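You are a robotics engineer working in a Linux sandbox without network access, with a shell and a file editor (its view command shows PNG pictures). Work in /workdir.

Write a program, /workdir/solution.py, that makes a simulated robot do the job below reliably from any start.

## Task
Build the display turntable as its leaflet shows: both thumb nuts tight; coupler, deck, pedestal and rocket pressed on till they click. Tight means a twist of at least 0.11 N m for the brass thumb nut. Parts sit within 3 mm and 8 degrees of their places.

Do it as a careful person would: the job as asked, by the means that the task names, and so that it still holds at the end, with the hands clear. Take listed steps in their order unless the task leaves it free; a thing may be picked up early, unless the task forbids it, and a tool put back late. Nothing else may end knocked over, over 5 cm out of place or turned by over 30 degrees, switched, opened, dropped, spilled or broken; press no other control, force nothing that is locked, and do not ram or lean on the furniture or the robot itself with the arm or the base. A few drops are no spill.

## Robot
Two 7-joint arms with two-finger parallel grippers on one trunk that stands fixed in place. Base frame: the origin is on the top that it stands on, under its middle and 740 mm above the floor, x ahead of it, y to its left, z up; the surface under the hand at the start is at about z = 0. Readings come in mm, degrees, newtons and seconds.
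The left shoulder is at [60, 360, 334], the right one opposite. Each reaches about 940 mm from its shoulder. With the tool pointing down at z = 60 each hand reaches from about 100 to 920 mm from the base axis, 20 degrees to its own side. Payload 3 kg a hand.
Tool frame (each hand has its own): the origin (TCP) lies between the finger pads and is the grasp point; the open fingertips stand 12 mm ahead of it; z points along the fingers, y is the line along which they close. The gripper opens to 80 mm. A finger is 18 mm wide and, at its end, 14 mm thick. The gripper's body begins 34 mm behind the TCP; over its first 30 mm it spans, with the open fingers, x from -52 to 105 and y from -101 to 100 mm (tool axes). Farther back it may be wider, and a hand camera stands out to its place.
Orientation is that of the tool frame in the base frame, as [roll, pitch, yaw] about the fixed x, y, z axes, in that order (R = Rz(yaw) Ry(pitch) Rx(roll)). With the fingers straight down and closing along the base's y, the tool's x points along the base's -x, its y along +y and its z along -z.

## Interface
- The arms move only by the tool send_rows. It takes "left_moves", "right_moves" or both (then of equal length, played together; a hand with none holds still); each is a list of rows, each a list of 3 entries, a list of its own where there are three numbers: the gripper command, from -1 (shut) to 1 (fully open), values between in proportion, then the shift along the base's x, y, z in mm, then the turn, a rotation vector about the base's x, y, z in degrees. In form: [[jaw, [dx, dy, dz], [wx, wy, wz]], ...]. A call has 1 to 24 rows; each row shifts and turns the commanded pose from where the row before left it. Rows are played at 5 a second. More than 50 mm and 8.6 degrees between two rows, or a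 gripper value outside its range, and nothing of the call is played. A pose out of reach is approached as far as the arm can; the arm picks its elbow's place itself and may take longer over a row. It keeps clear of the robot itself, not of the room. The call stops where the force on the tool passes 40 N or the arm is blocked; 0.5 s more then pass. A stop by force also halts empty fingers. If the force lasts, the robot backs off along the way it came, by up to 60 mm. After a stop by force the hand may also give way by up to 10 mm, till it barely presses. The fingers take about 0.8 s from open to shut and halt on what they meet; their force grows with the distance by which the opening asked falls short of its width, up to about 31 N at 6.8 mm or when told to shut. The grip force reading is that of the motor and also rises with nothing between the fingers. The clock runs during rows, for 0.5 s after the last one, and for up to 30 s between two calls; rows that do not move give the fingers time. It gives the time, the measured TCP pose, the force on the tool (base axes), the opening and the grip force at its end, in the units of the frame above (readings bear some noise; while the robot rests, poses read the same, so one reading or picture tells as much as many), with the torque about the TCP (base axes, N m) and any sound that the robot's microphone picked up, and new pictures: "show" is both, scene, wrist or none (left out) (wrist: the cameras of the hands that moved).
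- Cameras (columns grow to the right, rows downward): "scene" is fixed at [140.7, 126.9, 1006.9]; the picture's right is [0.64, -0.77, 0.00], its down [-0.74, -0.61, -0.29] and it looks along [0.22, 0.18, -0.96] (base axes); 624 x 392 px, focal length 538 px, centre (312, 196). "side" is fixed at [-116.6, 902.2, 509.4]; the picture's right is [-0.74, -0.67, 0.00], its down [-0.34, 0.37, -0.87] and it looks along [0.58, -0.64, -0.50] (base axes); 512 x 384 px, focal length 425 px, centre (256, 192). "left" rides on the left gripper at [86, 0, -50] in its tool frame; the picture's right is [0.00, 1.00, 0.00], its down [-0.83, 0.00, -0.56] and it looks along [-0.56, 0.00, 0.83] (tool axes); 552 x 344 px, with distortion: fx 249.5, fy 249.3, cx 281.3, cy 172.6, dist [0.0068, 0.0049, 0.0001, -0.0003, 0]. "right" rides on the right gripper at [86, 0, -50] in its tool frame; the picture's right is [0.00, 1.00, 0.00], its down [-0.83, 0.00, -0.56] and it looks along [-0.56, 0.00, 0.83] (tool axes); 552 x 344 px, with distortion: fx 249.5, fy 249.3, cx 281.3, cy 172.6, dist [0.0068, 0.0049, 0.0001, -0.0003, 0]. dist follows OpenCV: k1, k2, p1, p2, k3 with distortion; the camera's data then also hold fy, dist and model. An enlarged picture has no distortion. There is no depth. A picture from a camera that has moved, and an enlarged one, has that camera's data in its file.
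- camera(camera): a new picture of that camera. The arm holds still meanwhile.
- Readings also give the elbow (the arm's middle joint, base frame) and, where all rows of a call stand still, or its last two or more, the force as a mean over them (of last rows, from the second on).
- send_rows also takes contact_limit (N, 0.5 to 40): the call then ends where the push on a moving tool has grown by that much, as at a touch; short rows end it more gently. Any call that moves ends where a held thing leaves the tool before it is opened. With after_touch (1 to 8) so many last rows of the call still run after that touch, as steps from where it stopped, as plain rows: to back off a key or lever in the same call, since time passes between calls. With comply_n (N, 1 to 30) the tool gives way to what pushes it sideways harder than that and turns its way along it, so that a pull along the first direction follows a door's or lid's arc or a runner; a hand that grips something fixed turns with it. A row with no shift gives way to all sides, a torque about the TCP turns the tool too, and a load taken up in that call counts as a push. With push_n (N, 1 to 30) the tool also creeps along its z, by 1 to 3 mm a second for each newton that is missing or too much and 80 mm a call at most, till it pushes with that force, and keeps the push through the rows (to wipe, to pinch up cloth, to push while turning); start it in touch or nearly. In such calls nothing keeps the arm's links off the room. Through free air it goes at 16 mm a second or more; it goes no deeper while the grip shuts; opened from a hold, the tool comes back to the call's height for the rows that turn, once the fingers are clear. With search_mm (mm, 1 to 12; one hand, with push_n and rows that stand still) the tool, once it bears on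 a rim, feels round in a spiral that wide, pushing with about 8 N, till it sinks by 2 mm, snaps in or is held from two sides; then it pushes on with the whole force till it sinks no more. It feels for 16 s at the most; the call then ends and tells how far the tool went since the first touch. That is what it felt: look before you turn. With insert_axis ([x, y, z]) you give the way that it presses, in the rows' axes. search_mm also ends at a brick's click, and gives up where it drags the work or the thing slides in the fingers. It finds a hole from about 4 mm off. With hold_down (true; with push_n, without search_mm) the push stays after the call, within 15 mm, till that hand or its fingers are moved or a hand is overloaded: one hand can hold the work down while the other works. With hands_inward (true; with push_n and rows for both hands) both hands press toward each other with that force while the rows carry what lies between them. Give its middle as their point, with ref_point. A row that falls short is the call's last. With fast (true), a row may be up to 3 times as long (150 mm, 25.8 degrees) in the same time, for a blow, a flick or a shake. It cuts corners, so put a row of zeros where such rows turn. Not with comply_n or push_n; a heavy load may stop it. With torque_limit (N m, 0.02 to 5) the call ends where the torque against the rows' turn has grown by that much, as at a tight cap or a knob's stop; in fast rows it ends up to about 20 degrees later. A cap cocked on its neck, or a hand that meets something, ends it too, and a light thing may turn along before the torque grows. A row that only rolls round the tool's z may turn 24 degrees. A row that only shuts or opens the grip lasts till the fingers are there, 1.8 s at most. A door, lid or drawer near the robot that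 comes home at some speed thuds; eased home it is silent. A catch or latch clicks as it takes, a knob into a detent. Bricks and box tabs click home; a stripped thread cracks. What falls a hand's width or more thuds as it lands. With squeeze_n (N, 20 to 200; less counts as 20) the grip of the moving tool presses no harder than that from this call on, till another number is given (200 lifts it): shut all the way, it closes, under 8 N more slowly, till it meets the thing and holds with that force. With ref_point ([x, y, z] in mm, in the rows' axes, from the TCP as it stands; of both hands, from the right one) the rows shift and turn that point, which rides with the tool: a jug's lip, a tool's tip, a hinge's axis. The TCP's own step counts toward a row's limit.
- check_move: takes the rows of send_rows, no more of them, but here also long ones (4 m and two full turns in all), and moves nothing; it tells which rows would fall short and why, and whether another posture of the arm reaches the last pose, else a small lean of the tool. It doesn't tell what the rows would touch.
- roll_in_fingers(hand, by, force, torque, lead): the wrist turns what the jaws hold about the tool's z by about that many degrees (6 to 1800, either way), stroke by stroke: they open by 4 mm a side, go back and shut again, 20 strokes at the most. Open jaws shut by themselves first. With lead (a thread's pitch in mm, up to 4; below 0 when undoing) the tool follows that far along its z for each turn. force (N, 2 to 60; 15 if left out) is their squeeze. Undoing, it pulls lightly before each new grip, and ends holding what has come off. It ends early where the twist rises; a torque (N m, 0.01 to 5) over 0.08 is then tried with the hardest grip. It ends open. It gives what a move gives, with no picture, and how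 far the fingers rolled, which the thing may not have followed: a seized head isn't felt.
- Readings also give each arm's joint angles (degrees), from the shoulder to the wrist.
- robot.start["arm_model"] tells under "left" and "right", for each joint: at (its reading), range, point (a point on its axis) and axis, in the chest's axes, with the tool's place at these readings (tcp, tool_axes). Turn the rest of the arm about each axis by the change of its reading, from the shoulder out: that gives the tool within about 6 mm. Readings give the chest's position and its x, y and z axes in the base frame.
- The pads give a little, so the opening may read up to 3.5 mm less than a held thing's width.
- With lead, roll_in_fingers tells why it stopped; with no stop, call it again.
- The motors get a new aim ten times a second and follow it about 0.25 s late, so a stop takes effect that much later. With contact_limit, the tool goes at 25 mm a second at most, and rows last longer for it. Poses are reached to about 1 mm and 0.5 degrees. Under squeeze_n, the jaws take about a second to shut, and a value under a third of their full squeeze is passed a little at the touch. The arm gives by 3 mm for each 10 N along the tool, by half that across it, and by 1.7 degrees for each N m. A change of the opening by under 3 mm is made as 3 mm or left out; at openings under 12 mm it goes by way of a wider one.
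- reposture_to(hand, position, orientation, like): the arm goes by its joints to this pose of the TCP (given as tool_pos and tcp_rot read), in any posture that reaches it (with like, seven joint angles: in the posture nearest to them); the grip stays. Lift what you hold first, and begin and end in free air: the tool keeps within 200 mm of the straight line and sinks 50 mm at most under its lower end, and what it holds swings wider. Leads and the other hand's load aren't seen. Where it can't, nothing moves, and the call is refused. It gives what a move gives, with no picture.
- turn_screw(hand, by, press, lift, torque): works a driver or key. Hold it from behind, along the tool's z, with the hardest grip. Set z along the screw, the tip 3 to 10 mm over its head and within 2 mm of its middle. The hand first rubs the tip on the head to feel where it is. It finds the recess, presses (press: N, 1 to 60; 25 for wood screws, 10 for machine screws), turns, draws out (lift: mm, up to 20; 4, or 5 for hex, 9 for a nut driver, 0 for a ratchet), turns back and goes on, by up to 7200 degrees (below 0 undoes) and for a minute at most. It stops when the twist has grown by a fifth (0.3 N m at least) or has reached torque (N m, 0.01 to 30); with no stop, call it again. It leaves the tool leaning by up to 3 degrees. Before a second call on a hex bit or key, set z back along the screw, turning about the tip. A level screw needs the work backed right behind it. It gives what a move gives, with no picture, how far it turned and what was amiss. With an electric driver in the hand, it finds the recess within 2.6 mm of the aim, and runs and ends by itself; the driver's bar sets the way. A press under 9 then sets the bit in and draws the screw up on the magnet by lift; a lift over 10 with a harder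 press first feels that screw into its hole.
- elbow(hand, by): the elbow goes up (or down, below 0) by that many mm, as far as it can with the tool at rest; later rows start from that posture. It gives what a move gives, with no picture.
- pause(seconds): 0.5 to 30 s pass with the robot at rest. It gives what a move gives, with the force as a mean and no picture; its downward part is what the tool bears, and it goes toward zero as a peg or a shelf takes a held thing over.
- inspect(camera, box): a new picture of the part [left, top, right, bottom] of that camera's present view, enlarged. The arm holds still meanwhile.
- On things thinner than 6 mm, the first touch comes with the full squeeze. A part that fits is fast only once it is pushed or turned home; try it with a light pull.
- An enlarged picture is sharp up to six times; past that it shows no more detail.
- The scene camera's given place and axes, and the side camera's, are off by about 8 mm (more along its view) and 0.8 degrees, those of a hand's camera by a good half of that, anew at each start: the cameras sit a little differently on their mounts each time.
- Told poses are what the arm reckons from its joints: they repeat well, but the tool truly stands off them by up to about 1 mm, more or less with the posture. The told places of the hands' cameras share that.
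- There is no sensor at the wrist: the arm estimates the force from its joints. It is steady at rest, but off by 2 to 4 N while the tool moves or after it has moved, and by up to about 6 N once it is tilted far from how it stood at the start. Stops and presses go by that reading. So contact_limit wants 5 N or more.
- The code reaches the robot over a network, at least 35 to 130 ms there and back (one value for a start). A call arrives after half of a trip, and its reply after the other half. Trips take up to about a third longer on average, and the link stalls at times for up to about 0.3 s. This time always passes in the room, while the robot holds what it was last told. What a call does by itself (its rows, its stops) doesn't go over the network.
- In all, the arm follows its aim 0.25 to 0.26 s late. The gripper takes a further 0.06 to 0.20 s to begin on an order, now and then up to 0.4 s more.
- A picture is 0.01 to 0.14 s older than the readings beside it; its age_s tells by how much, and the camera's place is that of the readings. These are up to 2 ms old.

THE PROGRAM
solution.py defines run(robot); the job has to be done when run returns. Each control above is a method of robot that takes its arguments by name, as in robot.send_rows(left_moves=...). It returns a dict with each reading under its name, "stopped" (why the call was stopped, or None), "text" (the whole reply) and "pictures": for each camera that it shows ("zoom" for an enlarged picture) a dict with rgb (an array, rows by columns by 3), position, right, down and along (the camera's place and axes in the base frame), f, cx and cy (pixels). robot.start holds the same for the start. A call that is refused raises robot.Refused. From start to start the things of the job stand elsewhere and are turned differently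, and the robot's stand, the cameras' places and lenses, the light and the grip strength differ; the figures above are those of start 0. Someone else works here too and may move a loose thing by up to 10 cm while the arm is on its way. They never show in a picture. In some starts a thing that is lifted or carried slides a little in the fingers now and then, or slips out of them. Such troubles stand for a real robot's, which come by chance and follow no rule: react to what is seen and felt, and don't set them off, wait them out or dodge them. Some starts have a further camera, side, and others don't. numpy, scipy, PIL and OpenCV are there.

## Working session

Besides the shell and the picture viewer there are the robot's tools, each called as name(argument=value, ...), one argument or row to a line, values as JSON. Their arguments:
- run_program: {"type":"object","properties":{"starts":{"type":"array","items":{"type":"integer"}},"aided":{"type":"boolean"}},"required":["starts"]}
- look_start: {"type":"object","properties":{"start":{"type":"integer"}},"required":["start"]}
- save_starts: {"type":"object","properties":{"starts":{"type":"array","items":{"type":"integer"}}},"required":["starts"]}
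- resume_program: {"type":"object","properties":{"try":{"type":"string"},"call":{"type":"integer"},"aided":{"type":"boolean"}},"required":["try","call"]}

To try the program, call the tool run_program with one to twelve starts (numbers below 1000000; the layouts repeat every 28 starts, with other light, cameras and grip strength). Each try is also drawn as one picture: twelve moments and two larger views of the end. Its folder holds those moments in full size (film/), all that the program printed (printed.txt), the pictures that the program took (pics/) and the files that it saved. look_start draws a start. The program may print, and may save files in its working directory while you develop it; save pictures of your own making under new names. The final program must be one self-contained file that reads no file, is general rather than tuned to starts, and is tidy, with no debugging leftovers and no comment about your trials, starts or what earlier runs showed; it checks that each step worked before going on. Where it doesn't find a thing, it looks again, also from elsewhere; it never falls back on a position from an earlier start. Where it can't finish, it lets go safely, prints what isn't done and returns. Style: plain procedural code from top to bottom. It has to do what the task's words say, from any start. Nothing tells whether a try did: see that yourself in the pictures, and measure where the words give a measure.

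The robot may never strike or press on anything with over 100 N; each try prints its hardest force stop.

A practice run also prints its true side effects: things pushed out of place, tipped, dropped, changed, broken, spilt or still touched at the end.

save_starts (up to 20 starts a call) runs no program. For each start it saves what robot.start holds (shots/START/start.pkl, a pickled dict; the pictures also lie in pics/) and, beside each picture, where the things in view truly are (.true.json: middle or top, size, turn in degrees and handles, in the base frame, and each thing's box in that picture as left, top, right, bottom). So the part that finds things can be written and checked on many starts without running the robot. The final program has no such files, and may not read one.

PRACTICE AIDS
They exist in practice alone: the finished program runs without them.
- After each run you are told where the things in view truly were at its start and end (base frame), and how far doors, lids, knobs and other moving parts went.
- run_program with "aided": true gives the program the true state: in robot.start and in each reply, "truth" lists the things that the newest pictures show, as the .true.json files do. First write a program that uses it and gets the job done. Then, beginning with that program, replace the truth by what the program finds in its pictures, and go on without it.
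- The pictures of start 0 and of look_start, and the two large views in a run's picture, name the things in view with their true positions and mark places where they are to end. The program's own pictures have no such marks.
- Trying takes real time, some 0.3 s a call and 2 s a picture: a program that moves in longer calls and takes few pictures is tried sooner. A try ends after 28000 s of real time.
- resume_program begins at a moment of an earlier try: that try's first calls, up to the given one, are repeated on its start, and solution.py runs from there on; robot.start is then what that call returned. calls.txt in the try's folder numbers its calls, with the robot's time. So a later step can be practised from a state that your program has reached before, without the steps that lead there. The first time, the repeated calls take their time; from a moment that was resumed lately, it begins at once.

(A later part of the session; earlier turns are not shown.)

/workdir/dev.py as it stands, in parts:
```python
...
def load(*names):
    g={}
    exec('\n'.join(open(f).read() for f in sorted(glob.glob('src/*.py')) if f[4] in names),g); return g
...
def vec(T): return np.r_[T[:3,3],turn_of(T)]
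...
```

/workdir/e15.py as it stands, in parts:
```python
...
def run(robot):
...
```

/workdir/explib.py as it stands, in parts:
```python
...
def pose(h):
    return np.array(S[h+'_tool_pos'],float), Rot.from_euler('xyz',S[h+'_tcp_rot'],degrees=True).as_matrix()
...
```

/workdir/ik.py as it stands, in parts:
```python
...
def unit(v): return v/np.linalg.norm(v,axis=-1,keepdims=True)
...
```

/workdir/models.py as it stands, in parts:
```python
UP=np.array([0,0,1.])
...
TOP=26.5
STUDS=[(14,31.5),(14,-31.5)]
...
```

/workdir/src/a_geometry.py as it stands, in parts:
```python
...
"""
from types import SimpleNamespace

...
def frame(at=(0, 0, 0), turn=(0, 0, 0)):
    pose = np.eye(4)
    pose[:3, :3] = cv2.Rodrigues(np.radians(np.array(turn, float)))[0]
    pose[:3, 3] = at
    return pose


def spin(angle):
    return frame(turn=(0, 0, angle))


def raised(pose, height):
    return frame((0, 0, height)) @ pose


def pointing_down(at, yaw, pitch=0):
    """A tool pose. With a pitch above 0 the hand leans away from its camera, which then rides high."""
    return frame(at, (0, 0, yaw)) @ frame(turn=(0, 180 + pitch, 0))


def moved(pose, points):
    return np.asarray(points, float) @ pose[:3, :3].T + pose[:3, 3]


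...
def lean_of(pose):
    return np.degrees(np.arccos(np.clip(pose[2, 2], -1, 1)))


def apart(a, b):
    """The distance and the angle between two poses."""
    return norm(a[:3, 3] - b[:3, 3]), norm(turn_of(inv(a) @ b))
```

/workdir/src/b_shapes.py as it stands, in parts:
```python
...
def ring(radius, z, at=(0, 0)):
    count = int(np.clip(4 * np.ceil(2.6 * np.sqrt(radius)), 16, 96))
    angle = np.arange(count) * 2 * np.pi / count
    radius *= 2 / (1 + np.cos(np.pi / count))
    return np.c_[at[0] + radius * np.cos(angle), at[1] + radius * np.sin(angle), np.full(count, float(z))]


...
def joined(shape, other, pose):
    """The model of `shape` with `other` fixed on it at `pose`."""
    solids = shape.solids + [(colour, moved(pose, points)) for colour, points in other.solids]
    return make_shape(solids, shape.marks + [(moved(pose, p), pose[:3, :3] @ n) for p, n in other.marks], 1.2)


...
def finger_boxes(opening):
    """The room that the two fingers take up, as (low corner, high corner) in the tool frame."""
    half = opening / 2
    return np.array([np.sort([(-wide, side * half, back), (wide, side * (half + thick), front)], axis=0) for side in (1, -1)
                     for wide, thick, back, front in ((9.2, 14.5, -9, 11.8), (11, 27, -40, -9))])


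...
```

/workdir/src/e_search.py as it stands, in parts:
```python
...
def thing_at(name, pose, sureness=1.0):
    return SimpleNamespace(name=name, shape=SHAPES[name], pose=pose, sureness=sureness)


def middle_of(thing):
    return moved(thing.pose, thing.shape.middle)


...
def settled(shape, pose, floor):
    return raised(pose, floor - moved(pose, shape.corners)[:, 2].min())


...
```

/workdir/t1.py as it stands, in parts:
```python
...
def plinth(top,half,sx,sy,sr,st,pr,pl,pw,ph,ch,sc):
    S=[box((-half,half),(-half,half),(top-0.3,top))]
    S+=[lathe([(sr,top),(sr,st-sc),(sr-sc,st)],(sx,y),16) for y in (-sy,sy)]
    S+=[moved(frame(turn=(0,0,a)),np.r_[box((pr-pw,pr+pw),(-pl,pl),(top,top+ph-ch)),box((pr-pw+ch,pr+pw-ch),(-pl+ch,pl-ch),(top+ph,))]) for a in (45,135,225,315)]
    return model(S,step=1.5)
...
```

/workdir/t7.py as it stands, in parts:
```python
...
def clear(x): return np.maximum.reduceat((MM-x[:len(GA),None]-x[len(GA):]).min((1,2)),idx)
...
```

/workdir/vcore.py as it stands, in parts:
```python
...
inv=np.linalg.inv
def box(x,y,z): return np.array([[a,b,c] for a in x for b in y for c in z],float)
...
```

```bash
cd /workdir; cat > src/f_arm.py <<'E'


# ---------------------------------------------------------------- the left arm: postures and the room round it

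SHOULDER = np.array([60.0, 360.0, 334.0])
SIGNS = np.array([-1, 1, -1, 1, -1, 1, -1])
LIMITS = np.array([(-164, 164), (-99, 99), (-164, 164), (6, 174), (-164, 164), (-33, 179), (-209, 119)])
UPPER_ARM, FOREARM, ELBOW_OFFSET, WRIST_OFFSET, HAND_LENGTH = 316, 384, 82.5, 88, 207
HAND_BOXES = np.array([[(-26, -104, -60), (26, 104, -32)], [(-34, -104, -110), (34, 104, -60)], [(70, -18, -82), (108, 18, -38)],
                       [(-54, -18, -90), (-28, 18, -46)], [(30, -18, -110), (90, 18, -60)]])
HAND_BALLS = np.array([(0, y, z, 28) for y in (-75, -25, 25, 75) for z in (-62, -88)]
                      + [(88, 0, -52, 17), (-40, 0, -68, 18), (0, 15, -8, 17), (0, -15, -8, 17)])
# What the arm keeps clear of: its own base, the trunk and the base of the right arm, as (x, y, z, radius).
FIXED_BALLS = np.array([(60, 360, 0, 106), (60, 360, 40, 106), (60, 360, 85, 100), (60, 360, 130, 100), (-20, 360, 44, 103),
                        (60, 360, 174, 85), (60, 360, 214, 85), (30, 0, 20, 62), (30, 0, 100, 62)]
                       + [(30, 0, z, 24) for z in range(160, 900, 40)] + [(60, -360, z, 110) for z in range(0, 700, 100)])
HOVER, TRAVEL_HEIGHT = 70, 175


def angle_round(axis, a, b):
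    return np.degrees(np.arctan2((np.cross(a, b) * axis).sum(-1), (a * b).sum(-1)))


def links(joints):
    """For rows of joint angles: the seven joint axes, the elbow, the wrist and the tool's pose."""
    angles = np.radians(joints * SIGNS).T[..., None]
    axes = [np.array([0.0, 1.0, 0.0]), UP + np.zeros((len(joints), 3))]
    for angle in angles[:6]:
        axes.append(axes[-2] * np.cos(angle) + np.cross(axes[-1], axes[-2]) * np.sin(angle))
    upper, hinge, fore, pitch, z = axes[3:]
    outward = np.cross(pitch, z)
    x = outward * np.cos(angles[6]) + np.cross(z, outward) * np.sin(angles[6])
    elbow = SHOULDER + UPPER_ARM * upper + ELBOW_OFFSET * np.cross(hinge, upper)
    wrist = elbow + FOREARM * fore - ELBOW_OFFSET * np.cross(hinge, fore)
    tool = np.tile(np.eye(4), (len(joints), 1, 1))
    tool[:, :3] = np.stack([x, np.cross(z, x), z, wrist + HAND_LENGTH * z - WRIST_OFFSET * outward], 2)
    return np.stack(axes[1:], 1), elbow, wrist, tool


def postures(pose):
    """Rows of joint angles that put the tool at this pose, a few for each angle of the last joint."""
    last, branch, side = np.array(np.meshgrid(np.arange(*LIMITS[6], 3), (1, -1), (1, -1))).reshape(3, -1, 1)
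    x, y, z, at = pose[:3].T
    outward = np.cos(np.radians(last)) * x + np.sin(np.radians(last)) * y
    pitch, reach = np.cross(z, outward), at - HAND_LENGTH * z + WRIST_OFFSET * outward - SHOULDER
    a, b, c = np.hypot(UPPER_ARM, ELBOW_OFFSET), np.hypot(FOREARM, ELBOW_OFFSET), norm(reach, axis=1, keepdims=True)
    along, slant = reach / c, (reach / c * pitch).sum(1, keepdims=True)
    with np.errstate(invalid="ignore", divide="ignore"):
        at_wrist = np.arccos((b * b + c * c - a * a) / (2 * b * c)) + np.arctan2(ELBOW_OFFSET, FOREARM)
        at_shoulder = np.arccos((a * a + c * c - b * b) / (2 * a * c)) + np.arctan2(ELBOW_OFFSET, UPPER_ARM)
        share, across = -slant / np.tan(at_wrist) / np.sqrt(1 - slant ** 2), unit(pitch - slant * along)
        across = share * across + branch * np.sqrt(1 - share ** 2) * np.cross(along, across)
        fore, upper = np.cos(at_wrist) * along + np.sin(at_wrist) * across, np.cos(at_shoulder) * along - np.sin(at_shoulder) * across
        hinge, swing = np.cross(along, across), side * unit(np.cross(UP, upper))
        joints = SIGNS * np.c_[angle_round(UP, np.array([0, 1, 0]), swing), angle_round(swing, UP, upper),
                               angle_round(upper, swing, hinge), angle_round(hinge, upper, fore), angle_round(fore, hinge, pitch),
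                               angle_round(pitch, fore, z), -last]
        return joints[((joints > LIMITS[:, 0]) & (joints < LIMITS[:, 1])).all(1)]


def follow(joints, pose):
    """Where rows of joint angles end up when the tool moves on to a nearby pose, and whether each gets there."""
    start = joints
    for _ in range(3):
        axes, elbow, wrist, tool = links(joints)
        pivots = np.stack([SHOULDER + 0 * elbow] * 3 + [elbow, wrist, wrist, tool[:, :3, 3]], 1)
        slopes = np.concatenate([np.cross(axes, tool[:, None, :3, 3] - pivots), 200 * axes], 2) * SIGNS[:, None]
        error = np.c_[pose[:3, 3] - tool[:, :3, 3], 100 * np.cross(tool[:, :3, :3], pose[:3, :3], axis=1).sum(2)]
        step = slopes @ np.linalg.solve(slopes.transpose(0, 2, 1) @ slopes + 20 * np.eye(6), error[..., None])
        joints = joints + np.degrees(step[..., 0])
    return joints, (norm(error, axis=1) < 3) & (abs(joints - start).max(1) < 35)


def balls(centres, radii):
    return np.dstack([np.stack(centres, 1), np.tile(radii, (len(centres[0]), 1))])


def arm_room(joints, obstacles, carried=None):
    """For rows of joint angles: how far (mm, or degrees) the arm stays from its limits, from itself and from the obstacles.

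    The hand counts against the obstacles only where `carried` gives the points of its load (which may be none).
    """
    axes, elbow, wrist, tool = links(joints)
    _, swing, upper, hinge, fore, pitch, z = axes.transpose(1, 0, 2)
    flange = tool[:, :3, 3] - HAND_LENGTH * z
    shoulder = balls([SHOULDER + 35 * swing - 70 * UP] + [SHOULDER + d * swing for d in (-65, 0, 65)]
                     + [SHOULDER + d * upper for d in (70, 130, 190)], [77] * 7)
    lower_arm = balls([elbow + d * hinge for d in (-55, 55)] + [wrist - d * fore for d in (310, 260, 210)], [55] * 5)
    wrist = balls([wrist - d * fore - 80 * pitch for d in (160, 110, 60)] + [wrist + d * pitch for d in (-75, -30, 15)]
                  + [flange + d * z for d in (-35, 15, 65)], [30, 30, 30, 36, 36, 70, 36, 36, 36])
    hand = np.r_[HAND_BALLS, np.zeros((0, 4)) if carried is None else np.c_[carried, np.full(len(carried), 3)]]
    hand = balls([tool[:, :3] @ np.r_[ball[:3], 1] for ball in hand], hand[:, 3])

    def gaps(a, b):
        return (norm(a[:, :, None, :3] - b[:, None, :, :3], axis=3) - a[:, :, None, 3] - b[:, None, :, 3]).min((1, 2))

    def from_obstacles(a):
        return (np.minimum(obstacles.query(a[..., :3], distance_upper_bound=130)[0], a[..., 2]) - a[..., 3]).min(1) - 25

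    far = np.hstack([wrist, hand])
    return np.min([np.minimum(joints - LIMITS[:, 0], LIMITS[:, 1] - joints).min(1) * 2 - 6, gaps(far, shoulder),
                   gaps(np.hstack([lower_arm, far]), FIXED_BALLS[None]), from_obstacles(lower_arm) - 40,
                   from_obstacles(wrist if carried is None else far)], axis=0)


def hand_room(points, pose, opening, heights=(0,)):
    """How far the hand stays from these points and from the top, at this pose and at these heights above it."""
    boxes = np.r_[HAND_BOXES, finger_boxes(opening)]
    corners = moved(pose, np.vstack([box(*each.T) for each in boxes]))
    points = points[((points > corners.min(0) - 12) & (points < corners.max(0) + (12, 12, 12 + max(heights)))).all(1)]
    points = moved(inv(pose), np.vstack([points - height * UP for height in heights]))
    outside = np.maximum(boxes[:, None, 0] - points, points - boxes[:, None, 1])
    return min(corners[:, 2].min(), norm(np.maximum(outside, 0), axis=2).min(initial=12))


def column(pose, obstacles, present, turns=(), least=HOVER):
    """The best way to come straight down on this tool pose, and to turn there: its cost, and the posture to start from."""
    joints = postures(pose)
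    joints = joints[abs(joints[:, 2]) < 120]
    if not len(joints):
        return np.inf, None
    room, best = arm_room(joints, obstacles), (np.inf, None)
    heights = [*np.arange(0, least, 35), *np.linspace(least, max(least, TRAVEL_HEIGHT - pose[2, 3]), 4)]
    for height in heights:
        joints, room = joints[room > -6], room[room > -6]
        if not len(joints):
            break
        joints, reached = follow(joints, raised(pose, height))
        room = np.where(reached, np.minimum(room, arm_room(joints, obstacles)), -np.inf)
        turned = joints
        for turn in turns if height == 0 else ():
            turned, reached = follow(turned, pose @ spin(turn))
            room = np.where(reached, np.minimum(room, arm_room(turned, obstacles)), -np.inf)
        cost = (0.15 * abs(joints[:, 2]) + 0.03 * abs(joints - present).sum(1) + 1.5 * np.maximum(0, 20 - room)
                + 0.15 * (heights[-1] - height) + np.where(room > -6, 0, np.inf))
        if height >= least and cost.min() < best[0]:
            best = cost.min(), joints[cost.argmin()]
    return best


def between(start, goal):
    return np.linspace(start, goal, int(abs(goal - start).max() / 4) + 2)


def route(start, goal, obstacles, carried):
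    """Postures to go through, joint by joint, so that the arm and its load stay clear."""
    least = min(0, *arm_room(np.array([start, goal]), obstacles, carried)) - 2
    chance = np.random.default_rng(0)
    detours = [[]] + [[np.clip(start + (goal - start) * chance.uniform(0.1, 0.9) + chance.normal(0, spread, 7) * (1, 1, 0.5, 1, 1, 1, 1),
                               LIMITS[:, 0] + 8, LIMITS[:, 1] - 8)] for spread in np.linspace(5, 45, 400)]
    for detour in detours:
        stops = [start, *detour, goal]
        if arm_room(np.array(stops), obstacles, carried).min() > least and \
                all(arm_room(between(a, b), obstacles, carried).min() > least for a, b in zip(stops, stops[1:])):
            return [joints for a, b in zip(stops, stops[1:]) for joints in legs(a, b)]
    raise RuntimeError("there is no clear way for the arm")


def legs(start, goal):
    """Cut a joint move into pieces over which the tool goes nearly straight."""
    path = links(between(start, goal))[3][:, :3, 3]
    off_line = norm(np.cross(path - path[0], unit(path[-1] - path[0])), axis=1).max()
    if max(off_line, norm(path - path[0], axis=1).max() - norm(path[-1] - path[0])) < 130 and path[:, 2].min() > path[[0, -1], 2].min() - 30:
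        return [goal]
    return legs(start, (start + goal) / 2) + legs((start + goal) / 2, goal)
E
cat > t14.py <<'E'
from dev import *
globals().update(load(*'abcdef'))
import ik
d=pickle.load(open('shots/0/start.pkl','rb')); q=np.array([d['left_joint angles']]); print(vec(links(q)[3][0]),d['left_tool_pos'],links(q)[1],d['left_elbow'])
P=pointing_down((400,100,60),30,20); t=time.time(); q=postures(P); print(len(q),time.time()-t,abs(links(q)[3]-P).max(),len(ik.postures('left',P[:3,3],P[:3,:3],3)[0]))
t=time.time(); q2,ok=follow(q,raised(P,35)@spin(20)); print(ok.mean(),abs(links(q2[ok])[3]-raised(P,35)@spin(20)).max(),time.time()-t)
ob=cKDTree(SHAPES['plinth'].skin+[300,100,0]); t=time.time(); r=arm_room(q,ob); print((r>0).mean(),time.time()-t)
t=time.time(); print(column(P,ob,q[0]),time.time()-t)
# against the oracle
D=pickle.load(open('runs/030_start26/D.pkl','rb')); ob=cKDTree([[2000,0,0]]); R=[]
for h,p,yaw,pitch,txt,qo in D[:1500:2]:
    if h!='left': continue
    q=postures(pointing_down(p,yaw,pitch)); R.append(('no clear' not in txt,arm_room(q,ob).max() if len(q) else -99))
R=np.array(R); print([(lo,int(R[(R[:,1]>=lo)&(R[:,1]<lo+6),0].sum()),int(((R[:,1]>=lo)&(R[:,1]<lo+6)).sum())) for lo in range(-30,30,6)])
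E
python t14.py
```

```text
[ 437.29  509.8   321.88   -0.14 -179.97   -0.03] [437.1, 509.9, 321.3] [[ 12.75 333.93 656.1 ]] [12.9, 334.2, 655.8]
57 0.0009679794311523438 4.547473508864641e-13 61
0.03508771929824561 0.6176025243617524 0.004383563995361328
0.9298245614035088 0.003809690475463867
(inf, None) 0.006813526153564453
[(-30, 5, 25), (-24, 4, 36), (-18, 3, 25), (-12, 8, 43), (-6, 38, 59), (0, 76, 83), (6, 66, 71), (12, 84, 84), (18, 61, 61), (24, 52, 52)]
```

```bash
cd /workdir; sed -i 's/np.cross(tool\[:, :3, :3\], pose\[:3, :3\], axis=1)/np.cross(tool[:, :3, :3], pose[None, :3, :3], axis=1)/' src/f_arm.py; python t14.py | head -5
```

```text
[ 437.29  509.8   321.88   -0.14 -179.97   -0.03] [437.1, 509.9, 321.3] [[ 12.75 333.93 656.1 ]] [12.9, 334.2, 655.8]
57 0.001007080078125 4.547473508864641e-13 61
1.0 5.346683397533525e-05 0.0021991729736328125
0.9298245614035088 0.003961086273193359
(np.float64(9.417472855956449), array([ 35.39,  -0.08,  -3.25, 143.49,  23.71,  48.76,  44.5 ])) 0.027135372161865234
```

```bash
cd /workdir; cat > src/d_parts.py <<'E'


# ---------------------------------------------------------------- what is known about the things

def grip(width, heights, closing=None, at=(0, 0), mounts=True):
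    """A place for the middle of the pads. `closing` is the way across flat faces; a round grip has none."""
    return SimpleNamespace(width=width, heights=heights, closing=closing, at=at, mounts=mounts)


def kind(colour, symmetry, rests=(), tops=(), grips=(), depth=0, clicks=False, slants=(0, 50), easy_slant=20):
    """What a kind of thing looks like and how it is handled.

    symmetry: how many turns round its axis look alike (0: all). rests: (tilt, roll) of its ways to lie.
    tops: (half length, half width, height) of what a part could fall on. depth: how far it slides onto its seat.
    slants: how far the fingers may lean from its axis while it is mounted; up to easy_slant no regrasp is worth it.
    """
    return SimpleNamespace(colour=colour, symmetry=symmetry, rests=[(0, 0), *rests], tops=tops, grips=grips, depth=depth,
                           clicks=clicks, slants=slants, easy_slant=easy_slant)


KINDS = {
    "plinth": kind("white", 4, tops=[(90, 90, TOP)]),
    "leaflet": kind("white", 1),
    "rack": kind("black", 2, tops=[(60, 13, 7.8)]),
    "spacer": kind("blue", 0, [(90, 0)], depth=30, grips=[grip(12.4, (15.5, 17.5, 19.5))]),
    "motor": kind("teal", 1, depth=10.5, grips=[
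        grip(26.4, (11.5, 14, 17), (0, 1, 0), (30, 0)), grip(26.4, (11.5, 14, 17, 20), (0, -1, 0), (30, 0), mounts=False),
        grip(6.6, (35, 37.5, 40), at=(-14, 0), mounts=False)]),
    "nut": kind("brass", 0, [(90, 0), (180, 0)], depth=4, slants=(0, 3), grips=[grip(18, (12.5, 14, 15.5, 17, 6))]),
    "post": kind("black", 2, [(90, 0), (90, 90)], depth=8.3, grips=[
        *(grip(20, (15.5, 18, 21), (side, 0, 0)) for side in (1, -1)), *(grip(14, (16, 21, 26), (0, side, 0)) for side in (1, -1))]),
    "coupler": kind("black", 4, depth=8, clicks=True, grips=[grip(9.8, (23, 25, 27, 28.5))]),
    "deck": kind("card", 0, tops=[(70, 70, 4)], depth=11.8, clicks=True, grips=[grip(30, (13.5, 16, 18.5))]),
    "pedestal": kind("black", 0, [(90, 0)], depth=15, clicks=True, grips=[grip(43.8, (11.5, 14, 17)), grip(8, (40, 43), mounts=False)]),
    "rocket": kind("red", 4, [(102, 0), (95, 45)], depth=11, clicks=True, slants=(0, 92), easy_slant=92, grips=[grip(25, (46, 50, 54.5))]),
}
NUT_LOOSE, NUT_TIGHT, THREAD_PITCH = 52.6, 47.8, 0.7
# The leaflet's steps: each part with its seat on the plinth.
STEPS = [*(("spacer", frame((*stud, TOP))) for stud in STUDS), ("motor", frame((14, 0, 28))),
         *(("nut", frame((*stud, NUT_LOOSE))) for stud in STUDS),
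         *(("post", spin(45 + 90 * k) @ frame((68, 0, 26.8), (0, 0, 90))) for k in range(4)),
         ("coupler", frame((0, 0, 55))), ("deck", frame((0, 0, 68.7))), ("pedestal", frame((0, 0, 72.5))), ("rocket", frame((0, 0, 102.4)))]
E
cat > src/g_planning.py <<'E'


# ---------------------------------------------------------------- choosing grasps and places

PAD = 3.5
GAP = 10
RISE = (0, 10, 20, 32, 45, 58, HOVER)


def surroundings(cell, without=None):
    """Everything that stands on the top, as points."""
    points = np.vstack([np.array([[0, 0, -999]])] + [moved(thing.pose, thing.shape.skin) for thing in cell.things if thing is not without])
    return SimpleNamespace(points=points, tree=cKDTree(points), known={})


def approach(cell, around, pose, width):
    """How to bring the hand down on this pose, with the fingers round this width: its cost and the posture to start from."""
    key = (pose * [20, 20, 20, 2] + 0.001).round().astype(int).tobytes(), width
    if key not in around.known:
        cost, joints, room = np.inf, None, hand_room(around.points, pose, width + GAP, RISE)
        if room > 1.5:
            cost, joints = column(pose, around.tree, joints_now(cell))
            failures = sum(distance < 12 and angle < 12 for distance, angle in (apart(pose, other) for other in cell.failed))
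            cost += 4 * max(0, 9 - room) + 60 * failures
        around.known[key] = SimpleNamespace(cost=cost, joints=joints, pose=pose)
    return around.known[key]


def cheapest(options):
    return min((option for option in options if option and option.cost < np.inf), key=lambda option: option.cost, default=None)


def slant_of(hold):
    """How far the fingers lean from the axis of a part that they hold; `hold` is the part's pose in the tool frame."""
    return 180 - lean_of(hold)


def grasp_groups(thing):
    """The ways to take the thing, as (grip, tool poses that differ only in yaw), the most natural first."""
    lean, axis, groups = lean_of(thing.pose), thing.pose[:3, 2], []
    for number, place in enumerate(KINDS[thing.name].grips):
        if place.closing:
            ways = [thing.pose[:3, :3] @ place.closing]
        elif abs(axis[2]) > 0.99:
            ways = moved(thing.pose, ring(80, 0)[::4]) - thing.pose[:3, 3]
        else:
            ways = [np.cross(UP, axis), np.cross(axis, UP)]
        yaws = [np.degrees(np.arctan2(-x, y)) for x, y, z in unit(np.array(ways)) if abs(z) < 0.15]
        for rank, height in enumerate(place.heights):
            for lift in (0, 2, 4) if 45 < lean < 135 else (0,):
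                middle = moved(thing.pose, (*place.at, height)) + lift * UP
                for pitch in range(-45, 61, 5):
                    poses = [pointing_down(middle, yaw, pitch) @ frame((0, 0, -PAD)) for yaw in yaws]
                    cost = abs(pitch) + 3 * rank + 2 * lift + 2 * number
                    groups += [(cost, place, each) for each in ([poses] if len(poses) > 2 else [[pose] for pose in poses])]
    for _, place, poses in sorted(groups, key=lambda group: group[0]):
        hold = inv(poses[0]) @ thing.pose
        # The pads' grooves would twist a round part that leans only a little from them.
        grooved = not place.closing and 3 < min(slant_of(hold), 180 - slant_of(hold)) < 28
        if not grooved and hand_room(thing.shape.skin[:0], poses[0], place.width + GAP) > 1.5 \
                and hand_room(moved(thing.pose, thing.shape.skin), poses[0], place.width + 2.5) > 0.6:
            yield place, hold, poses


def plan_mount(cell, around, name, seat, hold, width):
    """How to bring a part that is held so onto its seat, turned in whichever way suits the arm."""
    low, high = KINDS[name].slants
    options = []
    for turn in np.arange(0, 360, 360 / (KINDS[name].symmetry or 24)) if low <= slant_of(hold) <= high + 8 else ():
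        way = approach(cell, around, cell.plinth.pose @ seat @ spin(turn) @ inv(hold), width - 3)
        options.append(SimpleNamespace(**vars(way), seat=seat @ spin(turn)))
    return cheapest(options)


def plan_direct(cell, thing, seat):
    """The best grasp from which the thing can go straight onto its seat."""
    around, options, groups = surroundings(cell, thing), [], 0
    for place, hold, poses in grasp_groups(thing):
        if place.mounts and slant_of(hold) <= KINDS[thing.name].slants[1]:
            for pose in poses:
                way = approach(cell, around, pose, place.width)
                onward = way.cost < np.inf and plan_mount(cell, around, thing.name, seat, inv(pose) @ thing.pose, place.width)
                if onward:
                    options.append(SimpleNamespace(cost=way.cost + onward.cost + 3 * groups, joints=way.joints, pose=pose,
                                                   grip=place, slant=slant_of(hold), direct=True))
            groups += bool(options)
            if groups >= 4 or (options and cheapest(options).cost < 50):
                break
    return cheapest(options)


def righted(thing, hold, width):
    """A tool pose over the origin that stands the held thing on the top, or else lays it on its side, and what is left of its lean."""
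    upright = np.degrees(np.arctan2(hold[0, 2], -hold[2, 2]))
    for rest, ideal in ((0, upright), (90, upright - np.copysign(90, upright))):
        for left in np.arange(0, 21, 2.5):
            pose = pointing_down((0, 0, 0), 0, ideal - np.copysign(left, ideal))
            pose = frame(-moved(pose @ hold, thing.shape.middle) * (1, 1, 0)) @ pose
            pose = raised(pose, -moved(pose @ hold, thing.shape.corners)[:, 2].min())
            if -45 < ideal - np.copysign(left, ideal) < 62 and hand_room(thing.shape.skin[:0], pose, width + GAP) > 2:
                return SimpleNamespace(pose=pose, rest=rest, left=left)
    return None


def free_spots(cell, around, thing):
    """Places on the bare top, well within the arm's reach, with room for the thing."""
    low = around.points[around.points[:, 2] < 80, :2]
    room = np.minimum(cv2.distanceTransform(np.uint8(cv2.medianBlur(cell.wood, 5) > 0.4), cv2.DIST_L2, 5) * CELL,
                      cKDTree(low).query(GROUND[..., :2], distance_upper_bound=200)[0])
    room -= norm((thing.shape.corners - thing.shape.middle)[:, :2], axis=1).max()
    reach = norm(GROUND[..., :2] - SHOULDER[:2], axis=2)
    cost = 0.08 * norm(GROUND - middle_of(thing), axis=2) - np.minimum(room, 55) + 0.5 * np.maximum(0, 320 - reach)
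    cost[(room < 12) | (reach < 220) | (reach > 640) | (GROUND[..., 0] < 130)] = np.inf
    for _ in range(8):
        if cost.min() < np.inf:
            spot = GROUND.reshape(-1, 3)[cost.argmin()]
            cost[norm(GROUND - spot, axis=2) < 45] = np.inf
            yield spot


def plan_set_down(cell, thing, hold, width, seat):
    """Where and how to put the held thing down so that it can be taken again for its seat."""
    around, stand = surroundings(cell, thing), righted(thing, hold, width)
    spare = None
    for spot in free_spots(cell, around, thing) if stand else ():
        ways = [approach(cell, around, frame(spot, (0, 0, yaw)) @ stand.pose, width) for yaw in range(0, 360, 20)]
        for way in sorted((way for way in ways if way.cost < np.inf), key=lambda way: way.cost)[:4]:
            pose = way.pose @ hold
            if stand.rest == 0:
                pose = settled(thing.shape, frame(pose[:3, 3], (0, 0, np.degrees(np.arctan2(pose[1, 0], pose[0, 0])))), 0)
            saved, thing.pose = thing.pose, pose
            onward = stand.rest == 0 and plan_direct(cell, thing, seat)
            thing.pose = saved
            option = SimpleNamespace(**vars(way), result=pose, onward=onward, rest=stand.rest)
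            if onward or stand.rest:
                return option
            spare = spare or option
    return spare


def plan_grasp(cell, thing, seat):
    """The grasp to take next: one for the seat if there is a good one, else one for putting the thing down anew."""
    direct = plan_direct(cell, thing, seat)
    if direct and direct.slant <= KINDS[thing.name].easy_slant:
        return direct
    around, options, groups = surroundings(cell, thing), [], 0
    for place, hold, poses in grasp_groups(thing):
        stand = righted(thing, hold, place.width)
        if stand and (stand.rest == 0 or lean_of(thing.pose) > 120):
            way = cheapest(approach(cell, around, pose, place.width) for pose in poses)
            if way:
                options.append(SimpleNamespace(cost=way.cost + 2 * stand.left + 2 * groups, joints=way.joints, pose=way.pose, grip=place, direct=False))
            groups += bool(options)
            if groups >= 12 or (options and cheapest(options).cost < 40):
                break
    staged = cheapest(options)
    if staged and direct:
        down = plan_set_down(cell, thing, inv(staged.pose) @ thing.pose, staged.grip.width, seat)
        return staged if down and down.onward and down.onward.slant < direct.slant - 8 else direct
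    return staged or direct


def plan_strokes(cell, nut):
    """The widest sweep of the wrist over a nut on its stud: the way down to where each stroke starts, and the sweep."""
    around = surroundings(cell, nut)
    at = nut.pose[:3, 3] + (KINDS["nut"].grips[0].heights[0] + PAD) * UP
    yaws = np.arange(0, 360, 12)
    rooms = np.array([hand_room(around.points, pointing_down((*at[:2], NUT_TIGHT + at[2] - nut.pose[2, 3]), yaw), 27) for yaw in yaws])
    for sweep in (120, 96, 72, 48, 24):
        options = []
        for k, yaw in enumerate(yaws):
            room = rooms[np.arange(k - sweep // 12, k + 1)].min()
            if room > 1.5:
                pose = pointing_down(at, yaw)
                cost, joints = column(pose, around.tree, joints_now(cell), range(24, sweep + 1, 24))
                options.append(SimpleNamespace(cost=cost + 8 * max(0, 9 - room), joints=joints, pose=pose, sweep=sweep, room=room))
        if cheapest(options) and (cheapest(options).cost < 70 or sweep <= 72):
            return cheapest(options)
    return None


def joints_now(cell):
    return np.array(cell.now["left_joint angles"], float)
E
sed -i 's/ways = moved(thing.pose, ring(80, 0)\[::4\]) - thing.pose\[:3, 3\]/ways = [(thing.pose @ spin(turn))[:3, 1] for turn in range(0, 360, 15)]/' src/g_planning.py
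cat > t15.py <<'E'
import json,os
from dev import *
globals().update(load(*'abcdefg'))
def layout(s):
    th={}
    for f in sorted(glob.glob(f'shots/{s}/pics/*.true.json')):
        for t in json.load(open(f))['things']: th[(t['name'],tuple(t['centre']))]=t
    out=[]
    for t in th.values():
        k=t['name'].split()[-1]
        if k not in SHAPES: continue
        if k=='leaflet': T=frame((*t['centre'][:2],0),(0,0,t['yaw']))
        else:
            T=frame(t['centre'],(0,0,t['yaw']))@frame(turn=(0,t['tilt'],0))@spin(45 if t['tilt']==95 else 0)@frame(-np.array([11 if k=='motor' else 0,0,t['size'][2]/2]))
            T=settled(SHAPES[k],T,7.8 if k=='spacer' and t['centre'][2]>15 else 0)
        out.append(thing_at(k,T))
    P=[t for t in out if t.name=='plinth'][0]
    if not any(t.name=='leaflet' for t in out): out.append(thing_at('leaflet',frame((634,round((P.pose[1,3]-20)/50)*50+20,0),(0,0,-90))))
    return out,P
def pitch(T): return np.degrees(np.arctan2(T[2,0],-T[2,2]))
if __name__=='__main__':
  for s in map(int,sys.argv[1:]):
    things,P=layout(s); L=[t for t in things if t.name=='leaflet'][0]; t0=time.time()
    wood=np.float32((GROUND[...,1]<L.pose[1,3]+315)&(GROUND[...,0]<L.pose[0,3]-96)&(GROUND[...,1]>L.pose[1,3]-380)&(GROUND[...,0]>60))
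    cell=SimpleNamespace(things=things,plinth=P,wood=wood,failed=[],now={'left_joint angles':[0,0,0,120,0,60,0]}); out=[]
    for name,seat in STEPS:
        c=[t for t in things if t.name==name]
        if not c: out.append(name[:3]+':absent'); continue
        th=c[0]; msg=name[:3]
        for k in range(3):
            g=plan_grasp(cell,th,seat)
            if not g: msg+=f':NOGRASP@{th.pose[0,3]:.0f},{th.pose[1,3]:.0f}'; break
            hold=inv(g.pose)@th.pose; msg+=f":{g.cost:.0f}"+(f"p{pitch(g.pose):.0f}" if abs(pitch(g.pose))>1 else '')+('f' if abs(g.joints[4])>90 else '')
            if g.direct:
                m=plan_mount(cell,surroundings(cell,th),name,seat,hold,g.grip.width); seat=m.seat; msg+=('>f' if abs(m.joints[4])>90 else '')+(f">p{pitch(m.pose):.0f}" if abs(pitch(m.pose))>1 else ''); break
            d=plan_set_down(cell,th,hold,g.grip.width,seat)
            if not d: msg+=':NOSPOT'; break
            msg+=f"(S p{pitch(d.pose):.0f} l{lean_of(d.pose@hold):.0f})"; th.pose=d.result
        th.pose=P.pose@seat
        if name=='nut':
            w=plan_strokes(cell,th); msg+=f"[{w.sweep} r{w.room:.0f} c{w.cost:.0f}]" if w else '[NOSWEEP]'; seat=raised(seat,NUT_TIGHT-NUT_LOOSE)
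        things.remove(th); P.shape=joined(P.shape,th.shape,seat); out.append(msg)
    print(s,f"{time.time()-t0:.0f}s",*out,flush=True)
E
export OMP_NUM_THREADS=1 OPENBLAS_NUM_THREADS=1; timeout 500 python t15.py 0 2 | sed 's/^/ /' & timeout 500 python t15.py 1 9; wait
```

```text
1 166s spa:49 spa:84p30>p30 mot:108f nut:96p50(S p50 l0):73[96 r4 c69] nut:74>f[72 r4 c96] pos:68f pos:45 pos:78>f pos:129p20f>f>p20 cou:54 dec:29p30>p30 ped:NOGRASP@581,152 roc:28p-10>p92
9 210s spa:55p30>p30 spa:55p30>p30 mot:109f>f nut:76>f[72 r4 c94] nut:110f>f[72 r4 c88] pos:129p-10f>f>p-10 pos:57 pos:76p-5>f>p-5 pos:95p-5f>f>p-5 cou:103>f dec:36p40(S p40 l0):55p30>p30 ped:82p30>p30 roc:29p-5>p90
 0 213s spa:46 spa:58>f mot:97f nut:48[96 r4 c66] nut:105[72 r4 c94] pos:35 pos:46 pos:63>f pos:103>f cou:38p45(S p45 l0):82 dec:28p30>p30 ped:36(S p-0 l0):58 roc:NOGRASP@501,-39
 2 192s spa:56p30>p30 spa:65p30>p30 mot:127f>f nut:91>f[72 r5 c95] nut:63>f[72 r4 c94] pos:66>f pos:80>f pos:112p-5>f>p-5 pos:103p-5>f>p-5 cou:39p50(S p50 l0):94f>f dec:52p30>p30 ped:72>f roc:30p-5>p90
```

```bash
cd /workdir; export OMP_NUM_THREADS=1 OPENBLAS_NUM_THREADS=1; cat > t16.py <<'E'
from t15 import *
import cProfile,pstats
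for r in RUNS:
    D=pickle.load(open(r+'/L.pkl','rb')); print(int(r[-2:])%28,[t['centre'][:2] for t in D['truth'] if 'leaflet' in t['name']],end='; ')
print()
things,P=layout(0); cell=SimpleNamespace(things=things,plinth=P,failed=[],now={'left_joint angles':[0,0,0,120,0,60,0]})
th=[t for t in things if t.name=='rocket'][0]; print(vec(th.pose),moved(th.pose,(0,0,46)))
G=list(grasp_groups(th)); print(len(G),[(round(pitch(p[0])),round(slant_of(h))) for _,h,p in G[:12]])
ar=surroundings(cell,th)
for _,h,p in G[:4]: print(hand_room(ar.points,p[0],35,RISE),column(p[0],ar.tree,joints_now(cell)),[ (hand_room(ar.points,P.pose@STEPS[-1][1]@spin(k*90)@inv(h),32,RISE),column(P.pose@STEPS[-1][1]@spin(k*90)@inv(h),ar.tree,joints_now(cell))[0]) for k in range(4)])
th=[t for t in things if t.name=='spacer'][0]
cProfile.run('g=plan_grasp(cell,th,STEPS[0][1])','/tmp/prof'); pstats.Stats('/tmp/prof').sort_stats('cumtime').print_stats(14)
E
python t16.py | cut -c1-250 | grep -v '^$'
```

```text
0 [[634.0, 270.0]]; 1 [[630.0, 427.0]]; 2 [[584.0, 320.0]]; 3 [[634.0, 270.0]]; 6 [[584.0, 120.0]]; 8 [[634.0, 170.0]]; 9 [[582.0, 393.0]]; 10 [[634.0, 170.0]]; 11 [[630.0, 115.0]]; 12 [[634.0, 470.0]]; 14 [[582.0, 120.0]]; 15 [[578.0, 126.0]]; 17 [[
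[501.33 -38.53  17.34 -13.88 105.4   77.28] [524.25   1.16  13.33]
228 [(0, 95), (0, 95), (0, 95), (0, 95), (0, 95), (0, 95), (-5, 100), (-5, 90), (5, 90), (5, 100), (0, 95), (0, 95)]
5.026146105032877 (np.float64(5.404683877697737), array([ 38.81,  18.31,  -1.14, 118.96,   0.53,  42.73,  97.34])) [(np.float64(0.0), np.float64(9.12375691883335)), (np.float64(0.0), inf), (np.float64(0.0), np.float64(28.524525392403493)), (np.float6
0.0 (np.float64(4.964082843505497), array([ 38.81,  18.31,  -1.14, 118.96,   0.53,  42.73, -82.66])) [(np.float64(12.0), np.float64(4.599782120981784)), (np.float64(12.0), inf), (np.float64(12.0), np.float64(23.124525392403598)), (np.float64(12.0), n
4.677523134042245 (np.float64(5.242912542841286), array([ 37.82,  18.24,  -0.51, 119.07,   0.24,  42.69,  97.16])) [(np.float64(2.466341411459638), np.float64(9.243674163753598)), (np.float64(2.466341411459638), inf), (np.float64(0.0), np.float64(30.
0.0 (np.float64(4.813590426421669), array([ 37.82,  18.24,  -0.51, 119.07,   0.24,  42.69, -82.84])) [(np.float64(12.0), np.float64(4.727392879210597)), (np.float64(12.0), inf), (np.float64(12.0), np.float64(24.81063005820551)), (np.float64(12.0), np
Thu Dec 31 20:30:24 2026    /tmp/prof
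         1654960 function calls in 5.305 seconds
   Ordered by: cumulative time
   List reduced from 169 to 14 due to restriction <14>
   ncalls  tottime  percall  cumtime  percall filename:lineno(function)
        1    0.000    0.000    5.305    5.305 {built-in method builtins.exec}
        1    0.000    0.000    5.305    5.305 <string>:1(<module>)
        1    0.000    0.000    5.305    5.305 <string>:840(plan_grasp)
        1    0.001    0.001    5.305    5.305 <string>:774(plan_direct)
      600    0.011    0.000    5.210    0.009 <string>:715(approach)
       48    0.027    0.001    4.619    0.096 <string>:649(column)
      336    0.060    0.000    3.724    0.011 <string>:611(arm_room)
       24    0.006    0.000    3.669    0.153 <string>:764(plan_mount)
      672    2.763    0.004    2.798    0.004 <string>:630(from_obstacles)
      288    0.063    0.000    0.775    0.003 <string>:594(follow)
     1200    0.123    0.000    0.724    0.001 <string>:557(links)
       50    0.281    0.006    0.578    0.012 <string>:639(hand_room)
```

```bash
cd /workdir; export OMP_NUM_THREADS=1 OPENBLAS_NUM_THREADS=1; cat > src/g_planning.py <<'E'


# ---------------------------------------------------------------- choosing grasps and places

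PAD, GAP = 3.5, 10
RISE = (0, 10, 20, 32, 45, 58, HOVER)


def joints_now(cell):
    return np.array(cell.now["left_joint angles"], float)


def surroundings(cell, without=None):
    """Everything that stands on the top, as points, and thinned out for the arm's coarser checks."""
    points = np.vstack([-999 * UP] + [moved(thing.pose, thing.shape.skin) for thing in cell.things if thing is not without])
    return SimpleNamespace(points=points, tree=cKDTree(np.unique((points / 14).round(), axis=0) * 14), known={})


def approach(cell, around, pose, width):
    """How to bring the hand down on this pose, with the fingers round this width: its cost and the posture to start from."""
    key = (pose * [20, 20, 20, 2] + 0.001).round().astype(int).tobytes(), width
    if key not in around.known:
        cost, joints, room = np.inf, None, hand_room(around.points, pose, width + GAP, RISE)
        if room > 1.5:
            cost, joints = column(pose, around.tree, joints_now(cell))
            failures = sum(distance < 12 and angle < 12 for distance, angle in (apart(pose, other) for other in cell.failed))
            cost += max(0, 12 - room) + 4 * max(0, 4 - room) + 80 * failures
        around.known[key] = SimpleNamespace(cost=cost, joints=joints, pose=pose)
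    return around.known[key]


def cheapest(options):
    return min((option for option in options if option and option.cost < np.inf), key=lambda option: option.cost, default=None)


def slant_of(hold):
    """How far the fingers lean from the axis of a part that they hold; `hold` is the part's pose in the tool frame."""
    return 180 - lean_of(hold)


def grasp_groups(thing):
    """The ways to take the thing, the most natural first: (cost, grip, hold, tool poses that differ only in yaw)."""
    lean, axis, groups = lean_of(thing.pose), thing.pose[:3, 2], []
    for number, place in enumerate(KINDS[thing.name].grips):
        if place.closing:
            ways = [[thing.pose[:3, :3] @ place.closing]]
        elif abs(axis[2]) > 0.99:
            ways = [[(thing.pose @ spin(turn))[:3, 1] for turn in range(0, 360, 15)]]
        else:
            ways = [[np.cross(UP, axis)], [np.cross(axis, UP)]]
        for each, (rank, height), lift, pitch in product(ways, enumerate(place.heights), (0, 2, 4) if 45 < lean < 135 else (0,), range(-45, 61, 5)):
            if abs(unit(each[0])[2]) < 0.15:
                cost = abs(pitch) + 4 * rank + 2 * lift + (0 if place.mounts else 5) + number
                groups.append((cost, place, moved(thing.pose, (*place.at, height)) + lift * UP, pitch, each))
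    own = moved(thing.pose, thing.shape.skin)
    for cost, place, middle, pitch, ways in sorted(groups, key=lambda group: group[0]):
        poses = [pointing_down(middle, np.degrees(np.arctan2(-x, y)), pitch) @ frame((0, 0, -PAD)) for x, y, _ in ways]
        hold = inv(poses[0]) @ thing.pose
        # The pads' grooves would twist a round part that leans only a little from them.
        grooved = not place.closing and 3 < min(slant_of(hold), 180 - slant_of(hold)) < 28
        if not grooved and lowest_of_hand(poses[0]) > 1.8:
            poses = [pose for pose in poses if hand_room(own, pose, place.width + 2.5) > 0.6]
            if poses:
                yield cost, place, hold, poses


def plan_mount(cell, around, name, seat, hold, width):
    """How to bring a part that is held so onto its seat, turned in whichever way suits the arm."""
    options = []
    for turn in np.arange(0, 360, 360 / (KINDS[name].symmetry or 24)):
        way = approach(cell, around, cell.plinth.pose @ seat @ spin(turn) @ inv(hold), width - 3)
        options.append(SimpleNamespace(**vars(way), seat=seat @ spin(turn)))
    return cheapest(options)


def plan_direct(cell, thing, seat):
    """The best grasp from which the thing can go straight onto its seat."""
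    around, known, best = surroundings(cell, thing), KINDS[thing.name], None
    for cost, place, hold, poses in grasp_groups(thing):
        if best and 2 * cost + 25 > best.cost:
            break
        for pose in poses if place.mounts and slant_of(hold) <= known.most_slant else ():
            way = approach(cell, around, pose, place.width)
            onward = way.cost < np.inf and plan_mount(cell, around, thing.name, seat, inv(pose) @ thing.pose, place.width)
            best = cheapest([best, onward and SimpleNamespace(
                cost=2 * cost + way.cost + onward.cost, joints=way.joints, pose=pose, grip=place, slant=slant_of(hold), direct=True)])
    return best


def set_down_pose(thing, hold):
    """A tool pose over the origin that stands the held thing on the top, or else lays it on its side, and the lean that is left."""
    upright, lean = np.degrees(np.arctan2(hold[0, 2], -hold[2, 2])), lean_of(thing.pose)
    for rest in [lean] if thing.name == "rocket" else [0, 90] if lean > 60 else [0]:
        ideal = upright - np.copysign(rest, upright)
        for left in np.arange(0, 21 if thing.name != "rocket" else 5, 2.5):
            pitch = ideal - np.copysign(left, ideal)
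            pose = pointing_down((0, 0, 0), 0, pitch)
            corners = moved(pose @ hold, thing.shape.corners)
            middle = moved(pose @ hold, thing.shape.middle)
            pose = frame((-middle[0], -middle[1], -corners[:, 2].min())) @ pose
            if -45 < pitch < 62 and lowest_of_hand(pose) > 2:
                return SimpleNamespace(pose=pose, rest=rest, left=left, radius=norm((corners - middle)[:, :2], axis=1).max())
    return None


def free_spots(cell, around, near, radius):
    """Places on the bare top, well within the arm's reach, with room for a thing of this radius."""
    taken = cv2.medianBlur(cell.wood, 5) < 0.4
    rows, columns = np.int32(np.round((around.points[:, :2] - GROUND[0, 0, :2]) / CELL)).T
    taken[np.clip(rows, 0, taken.shape[0] - 1), np.clip(columns, 0, taken.shape[1] - 1)] = True
    room = cv2.distanceTransform(np.uint8(~taken), cv2.DIST_L2, 5) * CELL - radius
    reach = norm(GROUND[..., :2] - SHOULDER[:2], axis=2)
    cost = 0.06 * norm(GROUND - near, axis=2) - np.minimum(room, 50) + 0.5 * np.maximum(0, 320 - reach)
    cost[(room < 10) | (reach < 220) | (reach > 660) | (GROUND[..., 0] < 130)] = np.inf
    for _ in range(8):
        if cost.min() < np.inf:
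            spot = GROUND.reshape(-1, 3)[cost.argmin()]
            cost[norm(GROUND - spot, axis=2) < 45] = np.inf
            yield spot


def plan_set_down(cell, thing, hold, width, seat):
    """Where and how to put the held thing down so that it can be taken again for its seat."""
    around, stand, options = surroundings(cell, thing), set_down_pose(thing, hold), []
    for spot in free_spots(cell, around, middle_of(thing), stand.radius) if stand else ():
        ways = [approach(cell, around, frame(spot, (0, 0, yaw)) @ stand.pose, width) for yaw in range(0, 360, 20)]
        for way in sorted((way for way in ways if way.cost < np.inf), key=lambda way: way.cost)[:3 if KINDS[thing.name].symmetry else 1]:
            pose = way.pose @ hold
            if stand.rest < 45:
                pose = settled(thing.shape, frame(pose[:3, 3], (0, 0, np.degrees(np.arctan2(pose[1, 0], pose[0, 0])))), 0)
            saved, thing.pose = thing.pose, pose
            options.append(SimpleNamespace(**vars(way), result=pose, onward=plan_direct(cell, thing, seat)))
            thing.pose = saved
            if options[-1].onward or stand.rest == 90:
                return options[-1]
    return options[0] if options else None


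def plan_grasp(cell, thing, seat):
    """The grasp to take next: one for the seat if there is a good one, else one for putting the thing down anew."""
    direct = plan_direct(cell, thing, seat)
    if direct and direct.slant <= KINDS[thing.name].easy_slant:
        return direct
    around, best = surroundings(cell, thing), None
    for cost, place, hold, poses in grasp_groups(thing):
        if best and cost + 10 > best.cost:
            break
        stand = set_down_pose(thing, hold)
        if stand:
            cost += 2 * stand.left + 2 * stand.rest * (thing.name != "rocket")
            for way in (approach(cell, around, pose, place.width) for pose in poses):
                best = cheapest([best, SimpleNamespace(cost=cost + way.cost, joints=way.joints, pose=way.pose, grip=place, direct=False)])
    if best and direct:
        down = plan_set_down(cell, thing, inv(best.pose) @ thing.pose, best.grip.width, seat)
        return best if down and down.onward and down.onward.slant < direct.slant - 8 else direct
    return best or direct


def plan_strokes(cell, nut):
    """The widest sweep of the wrist over a nut on its stud, and the way down to where each stroke starts."""
    around = surroundings(cell, nut)
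    at = nut.pose[:3, 3] + (KINDS["nut"].grips[0].heights[0] + PAD) * UP
    yaws = np.arange(0, 360, 12)
    rooms = np.array([hand_room(around.points, pointing_down(at + (NUT_TIGHT - nut.pose[2, 3]) * UP, yaw), 27) for yaw in yaws])
    best = None
    for sweep, (k, yaw) in product((120, 96, 72, 48, 24), enumerate(yaws)):
        room, pose, cost = rooms[np.arange(k - sweep // 12, k + 1)].min(), pointing_down(at, yaw), 6000 / sweep
        if room > 1.5 and not (best and cost + 10 > best.cost):
            way, joints = column(pose, around.tree, joints_now(cell), range(24, sweep + 1, 24))
            best = cheapest([best, SimpleNamespace(cost=cost + way + 8 * max(0, 5 - room), joints=joints, pose=pose, sweep=sweep, room=room)])
    return best
E
python - <<'E'
s=open('src/f_arm.py').read()
a=s.index('def hand_room'); b=s.index('def column')
s=s[:a]+'''def hand_room(points, pose, opening, heights=(0,)):
    """How far the hand stays from these points, at this pose and at these heights above it."""
    boxes = np.r_[HAND_BOXES, finger_boxes(opening)]
    corners = moved(pose, HAND_CORNERS)
    points = points[((points > corners.min(0) - 12) & (points < corners.max(0) + (12, 12, 12 + max(heights)))).all(1)]
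    points = np.vstack([points - height * UP for height in heights])
    points = moved(inv(pose), points[points[:, 2] > corners[:, 2].min() - 12])
    outside = np.maximum(boxes[:, None, 0] - points, points - boxes[:, None, 1])
    return norm(np.maximum(outside, 0), axis=2).min(initial=12)


def lowest_of_hand(pose):
    return moved(pose, HAND_CORNERS)[:, 2].min()


'''+s[b:]
s=s.replace("HAND_BALLS =","HAND_CORNERS = np.vstack([box(*corners.T) for corners in np.r_[HAND_BOXES, finger_boxes(40)]])\nHAND_BALLS =",1)
s=s.replace("1.5 * np.maximum(0, 20 - room)","np.maximum(0, 15 - room) + 4 * np.maximum(0, 3 - room)").replace("np.linspace(least, max(least, TRAVEL_HEIGHT - pose[2, 3]), 4)","np.unique(np.linspace(least, max(least, TRAVEL_HEIGHT - pose[2, 3]), 3))")
s=s.replace("np.arange(*LIMITS[6], 3)","np.arange(*LIMITS[6], 4)").replace("distance_upper_bound=130","distance_upper_bound=135")
open('src/f_arm.py','w').write(s)
s=open('src/d_parts.py').read()
s=s.replace("slants=(0, 50), easy","most_slant=50, easy").replace("slants=slants","most_slant=most_slant").replace("slants=(0, 3)","most_slant=3").replace("slants=(0, 92), easy_slant=92","most_slant=106, easy_slant=106").replace("    slants: how","    most_slant: how")
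open('src/d_parts.py','w').write(s)
s=open('src/a_geometry.py').read()
s=s.replace("from types import","from itertools import product\nfrom types import")
open('src/a_geometry.py','w').write(s)
s=open('t15.py').read()
s=s.replace("frame((634,round((P.pose[1,3]-20)/50)*50+20,0),(0,0,-90))","frame({1:(630,427,0),9:(582,393,0)}.get(s,(634,round((P.pose[1,3]-20)/50)*50+20,0)),(0,0,-90))")
open('t15.py','w').write(s)
E
timeout 500 python t15.py 0 2 | sed 's/^/ /' & timeout 500 python t15.py 1 9; wait
```

```text
1 68s spa:31 spa:73p50(S p50 l0):45>f mot:77f>f nut:150p50(S p50 l0):48[96 r4 c90] nut:54>f[96 r4 c118] pos:48f pos:24 pos:64p-10>f>p-10 pos:152p20f>f>p20 cou:54 dec:83f ped:62 roc:22>p102
 0 61s spa:27 spa:44>f mot:70f nut:29[96 r4 c87] nut:83>f[96 r4 c123] pos:20 pos:29 pos:46>f pos:89>f cou:64p45(S p45 l0):66 dec:44 ped:65 roc:83p10>p105
 2 67s spa:56>f spa:103p35>p35 mot:79p-10f>f>p-10 nut:63>f[96 r4 c116] nut:43>f[96 r4 c143] pos:46>f pos:55p10>f>p10 pos:80p10>f>p10 pos:105p-5>f>p-5 cou:74p55(S p55 l0):61>f dec:98f>f ped:83>f roc:10>p95
9 62s spa:45>f spa:97p35>p35 mot:75f>f nut:58>f[96 r4 c123] nut:72f>f[120 r3 c115] pos:141p-15f>f>p-15 pos:52p-10>p-10 pos:99p15>f>p15 pos:78p5f>f>p5 cou:95>f dec:58p40(S p40 l0):100f>f ped:93>f roc:17>p95
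```

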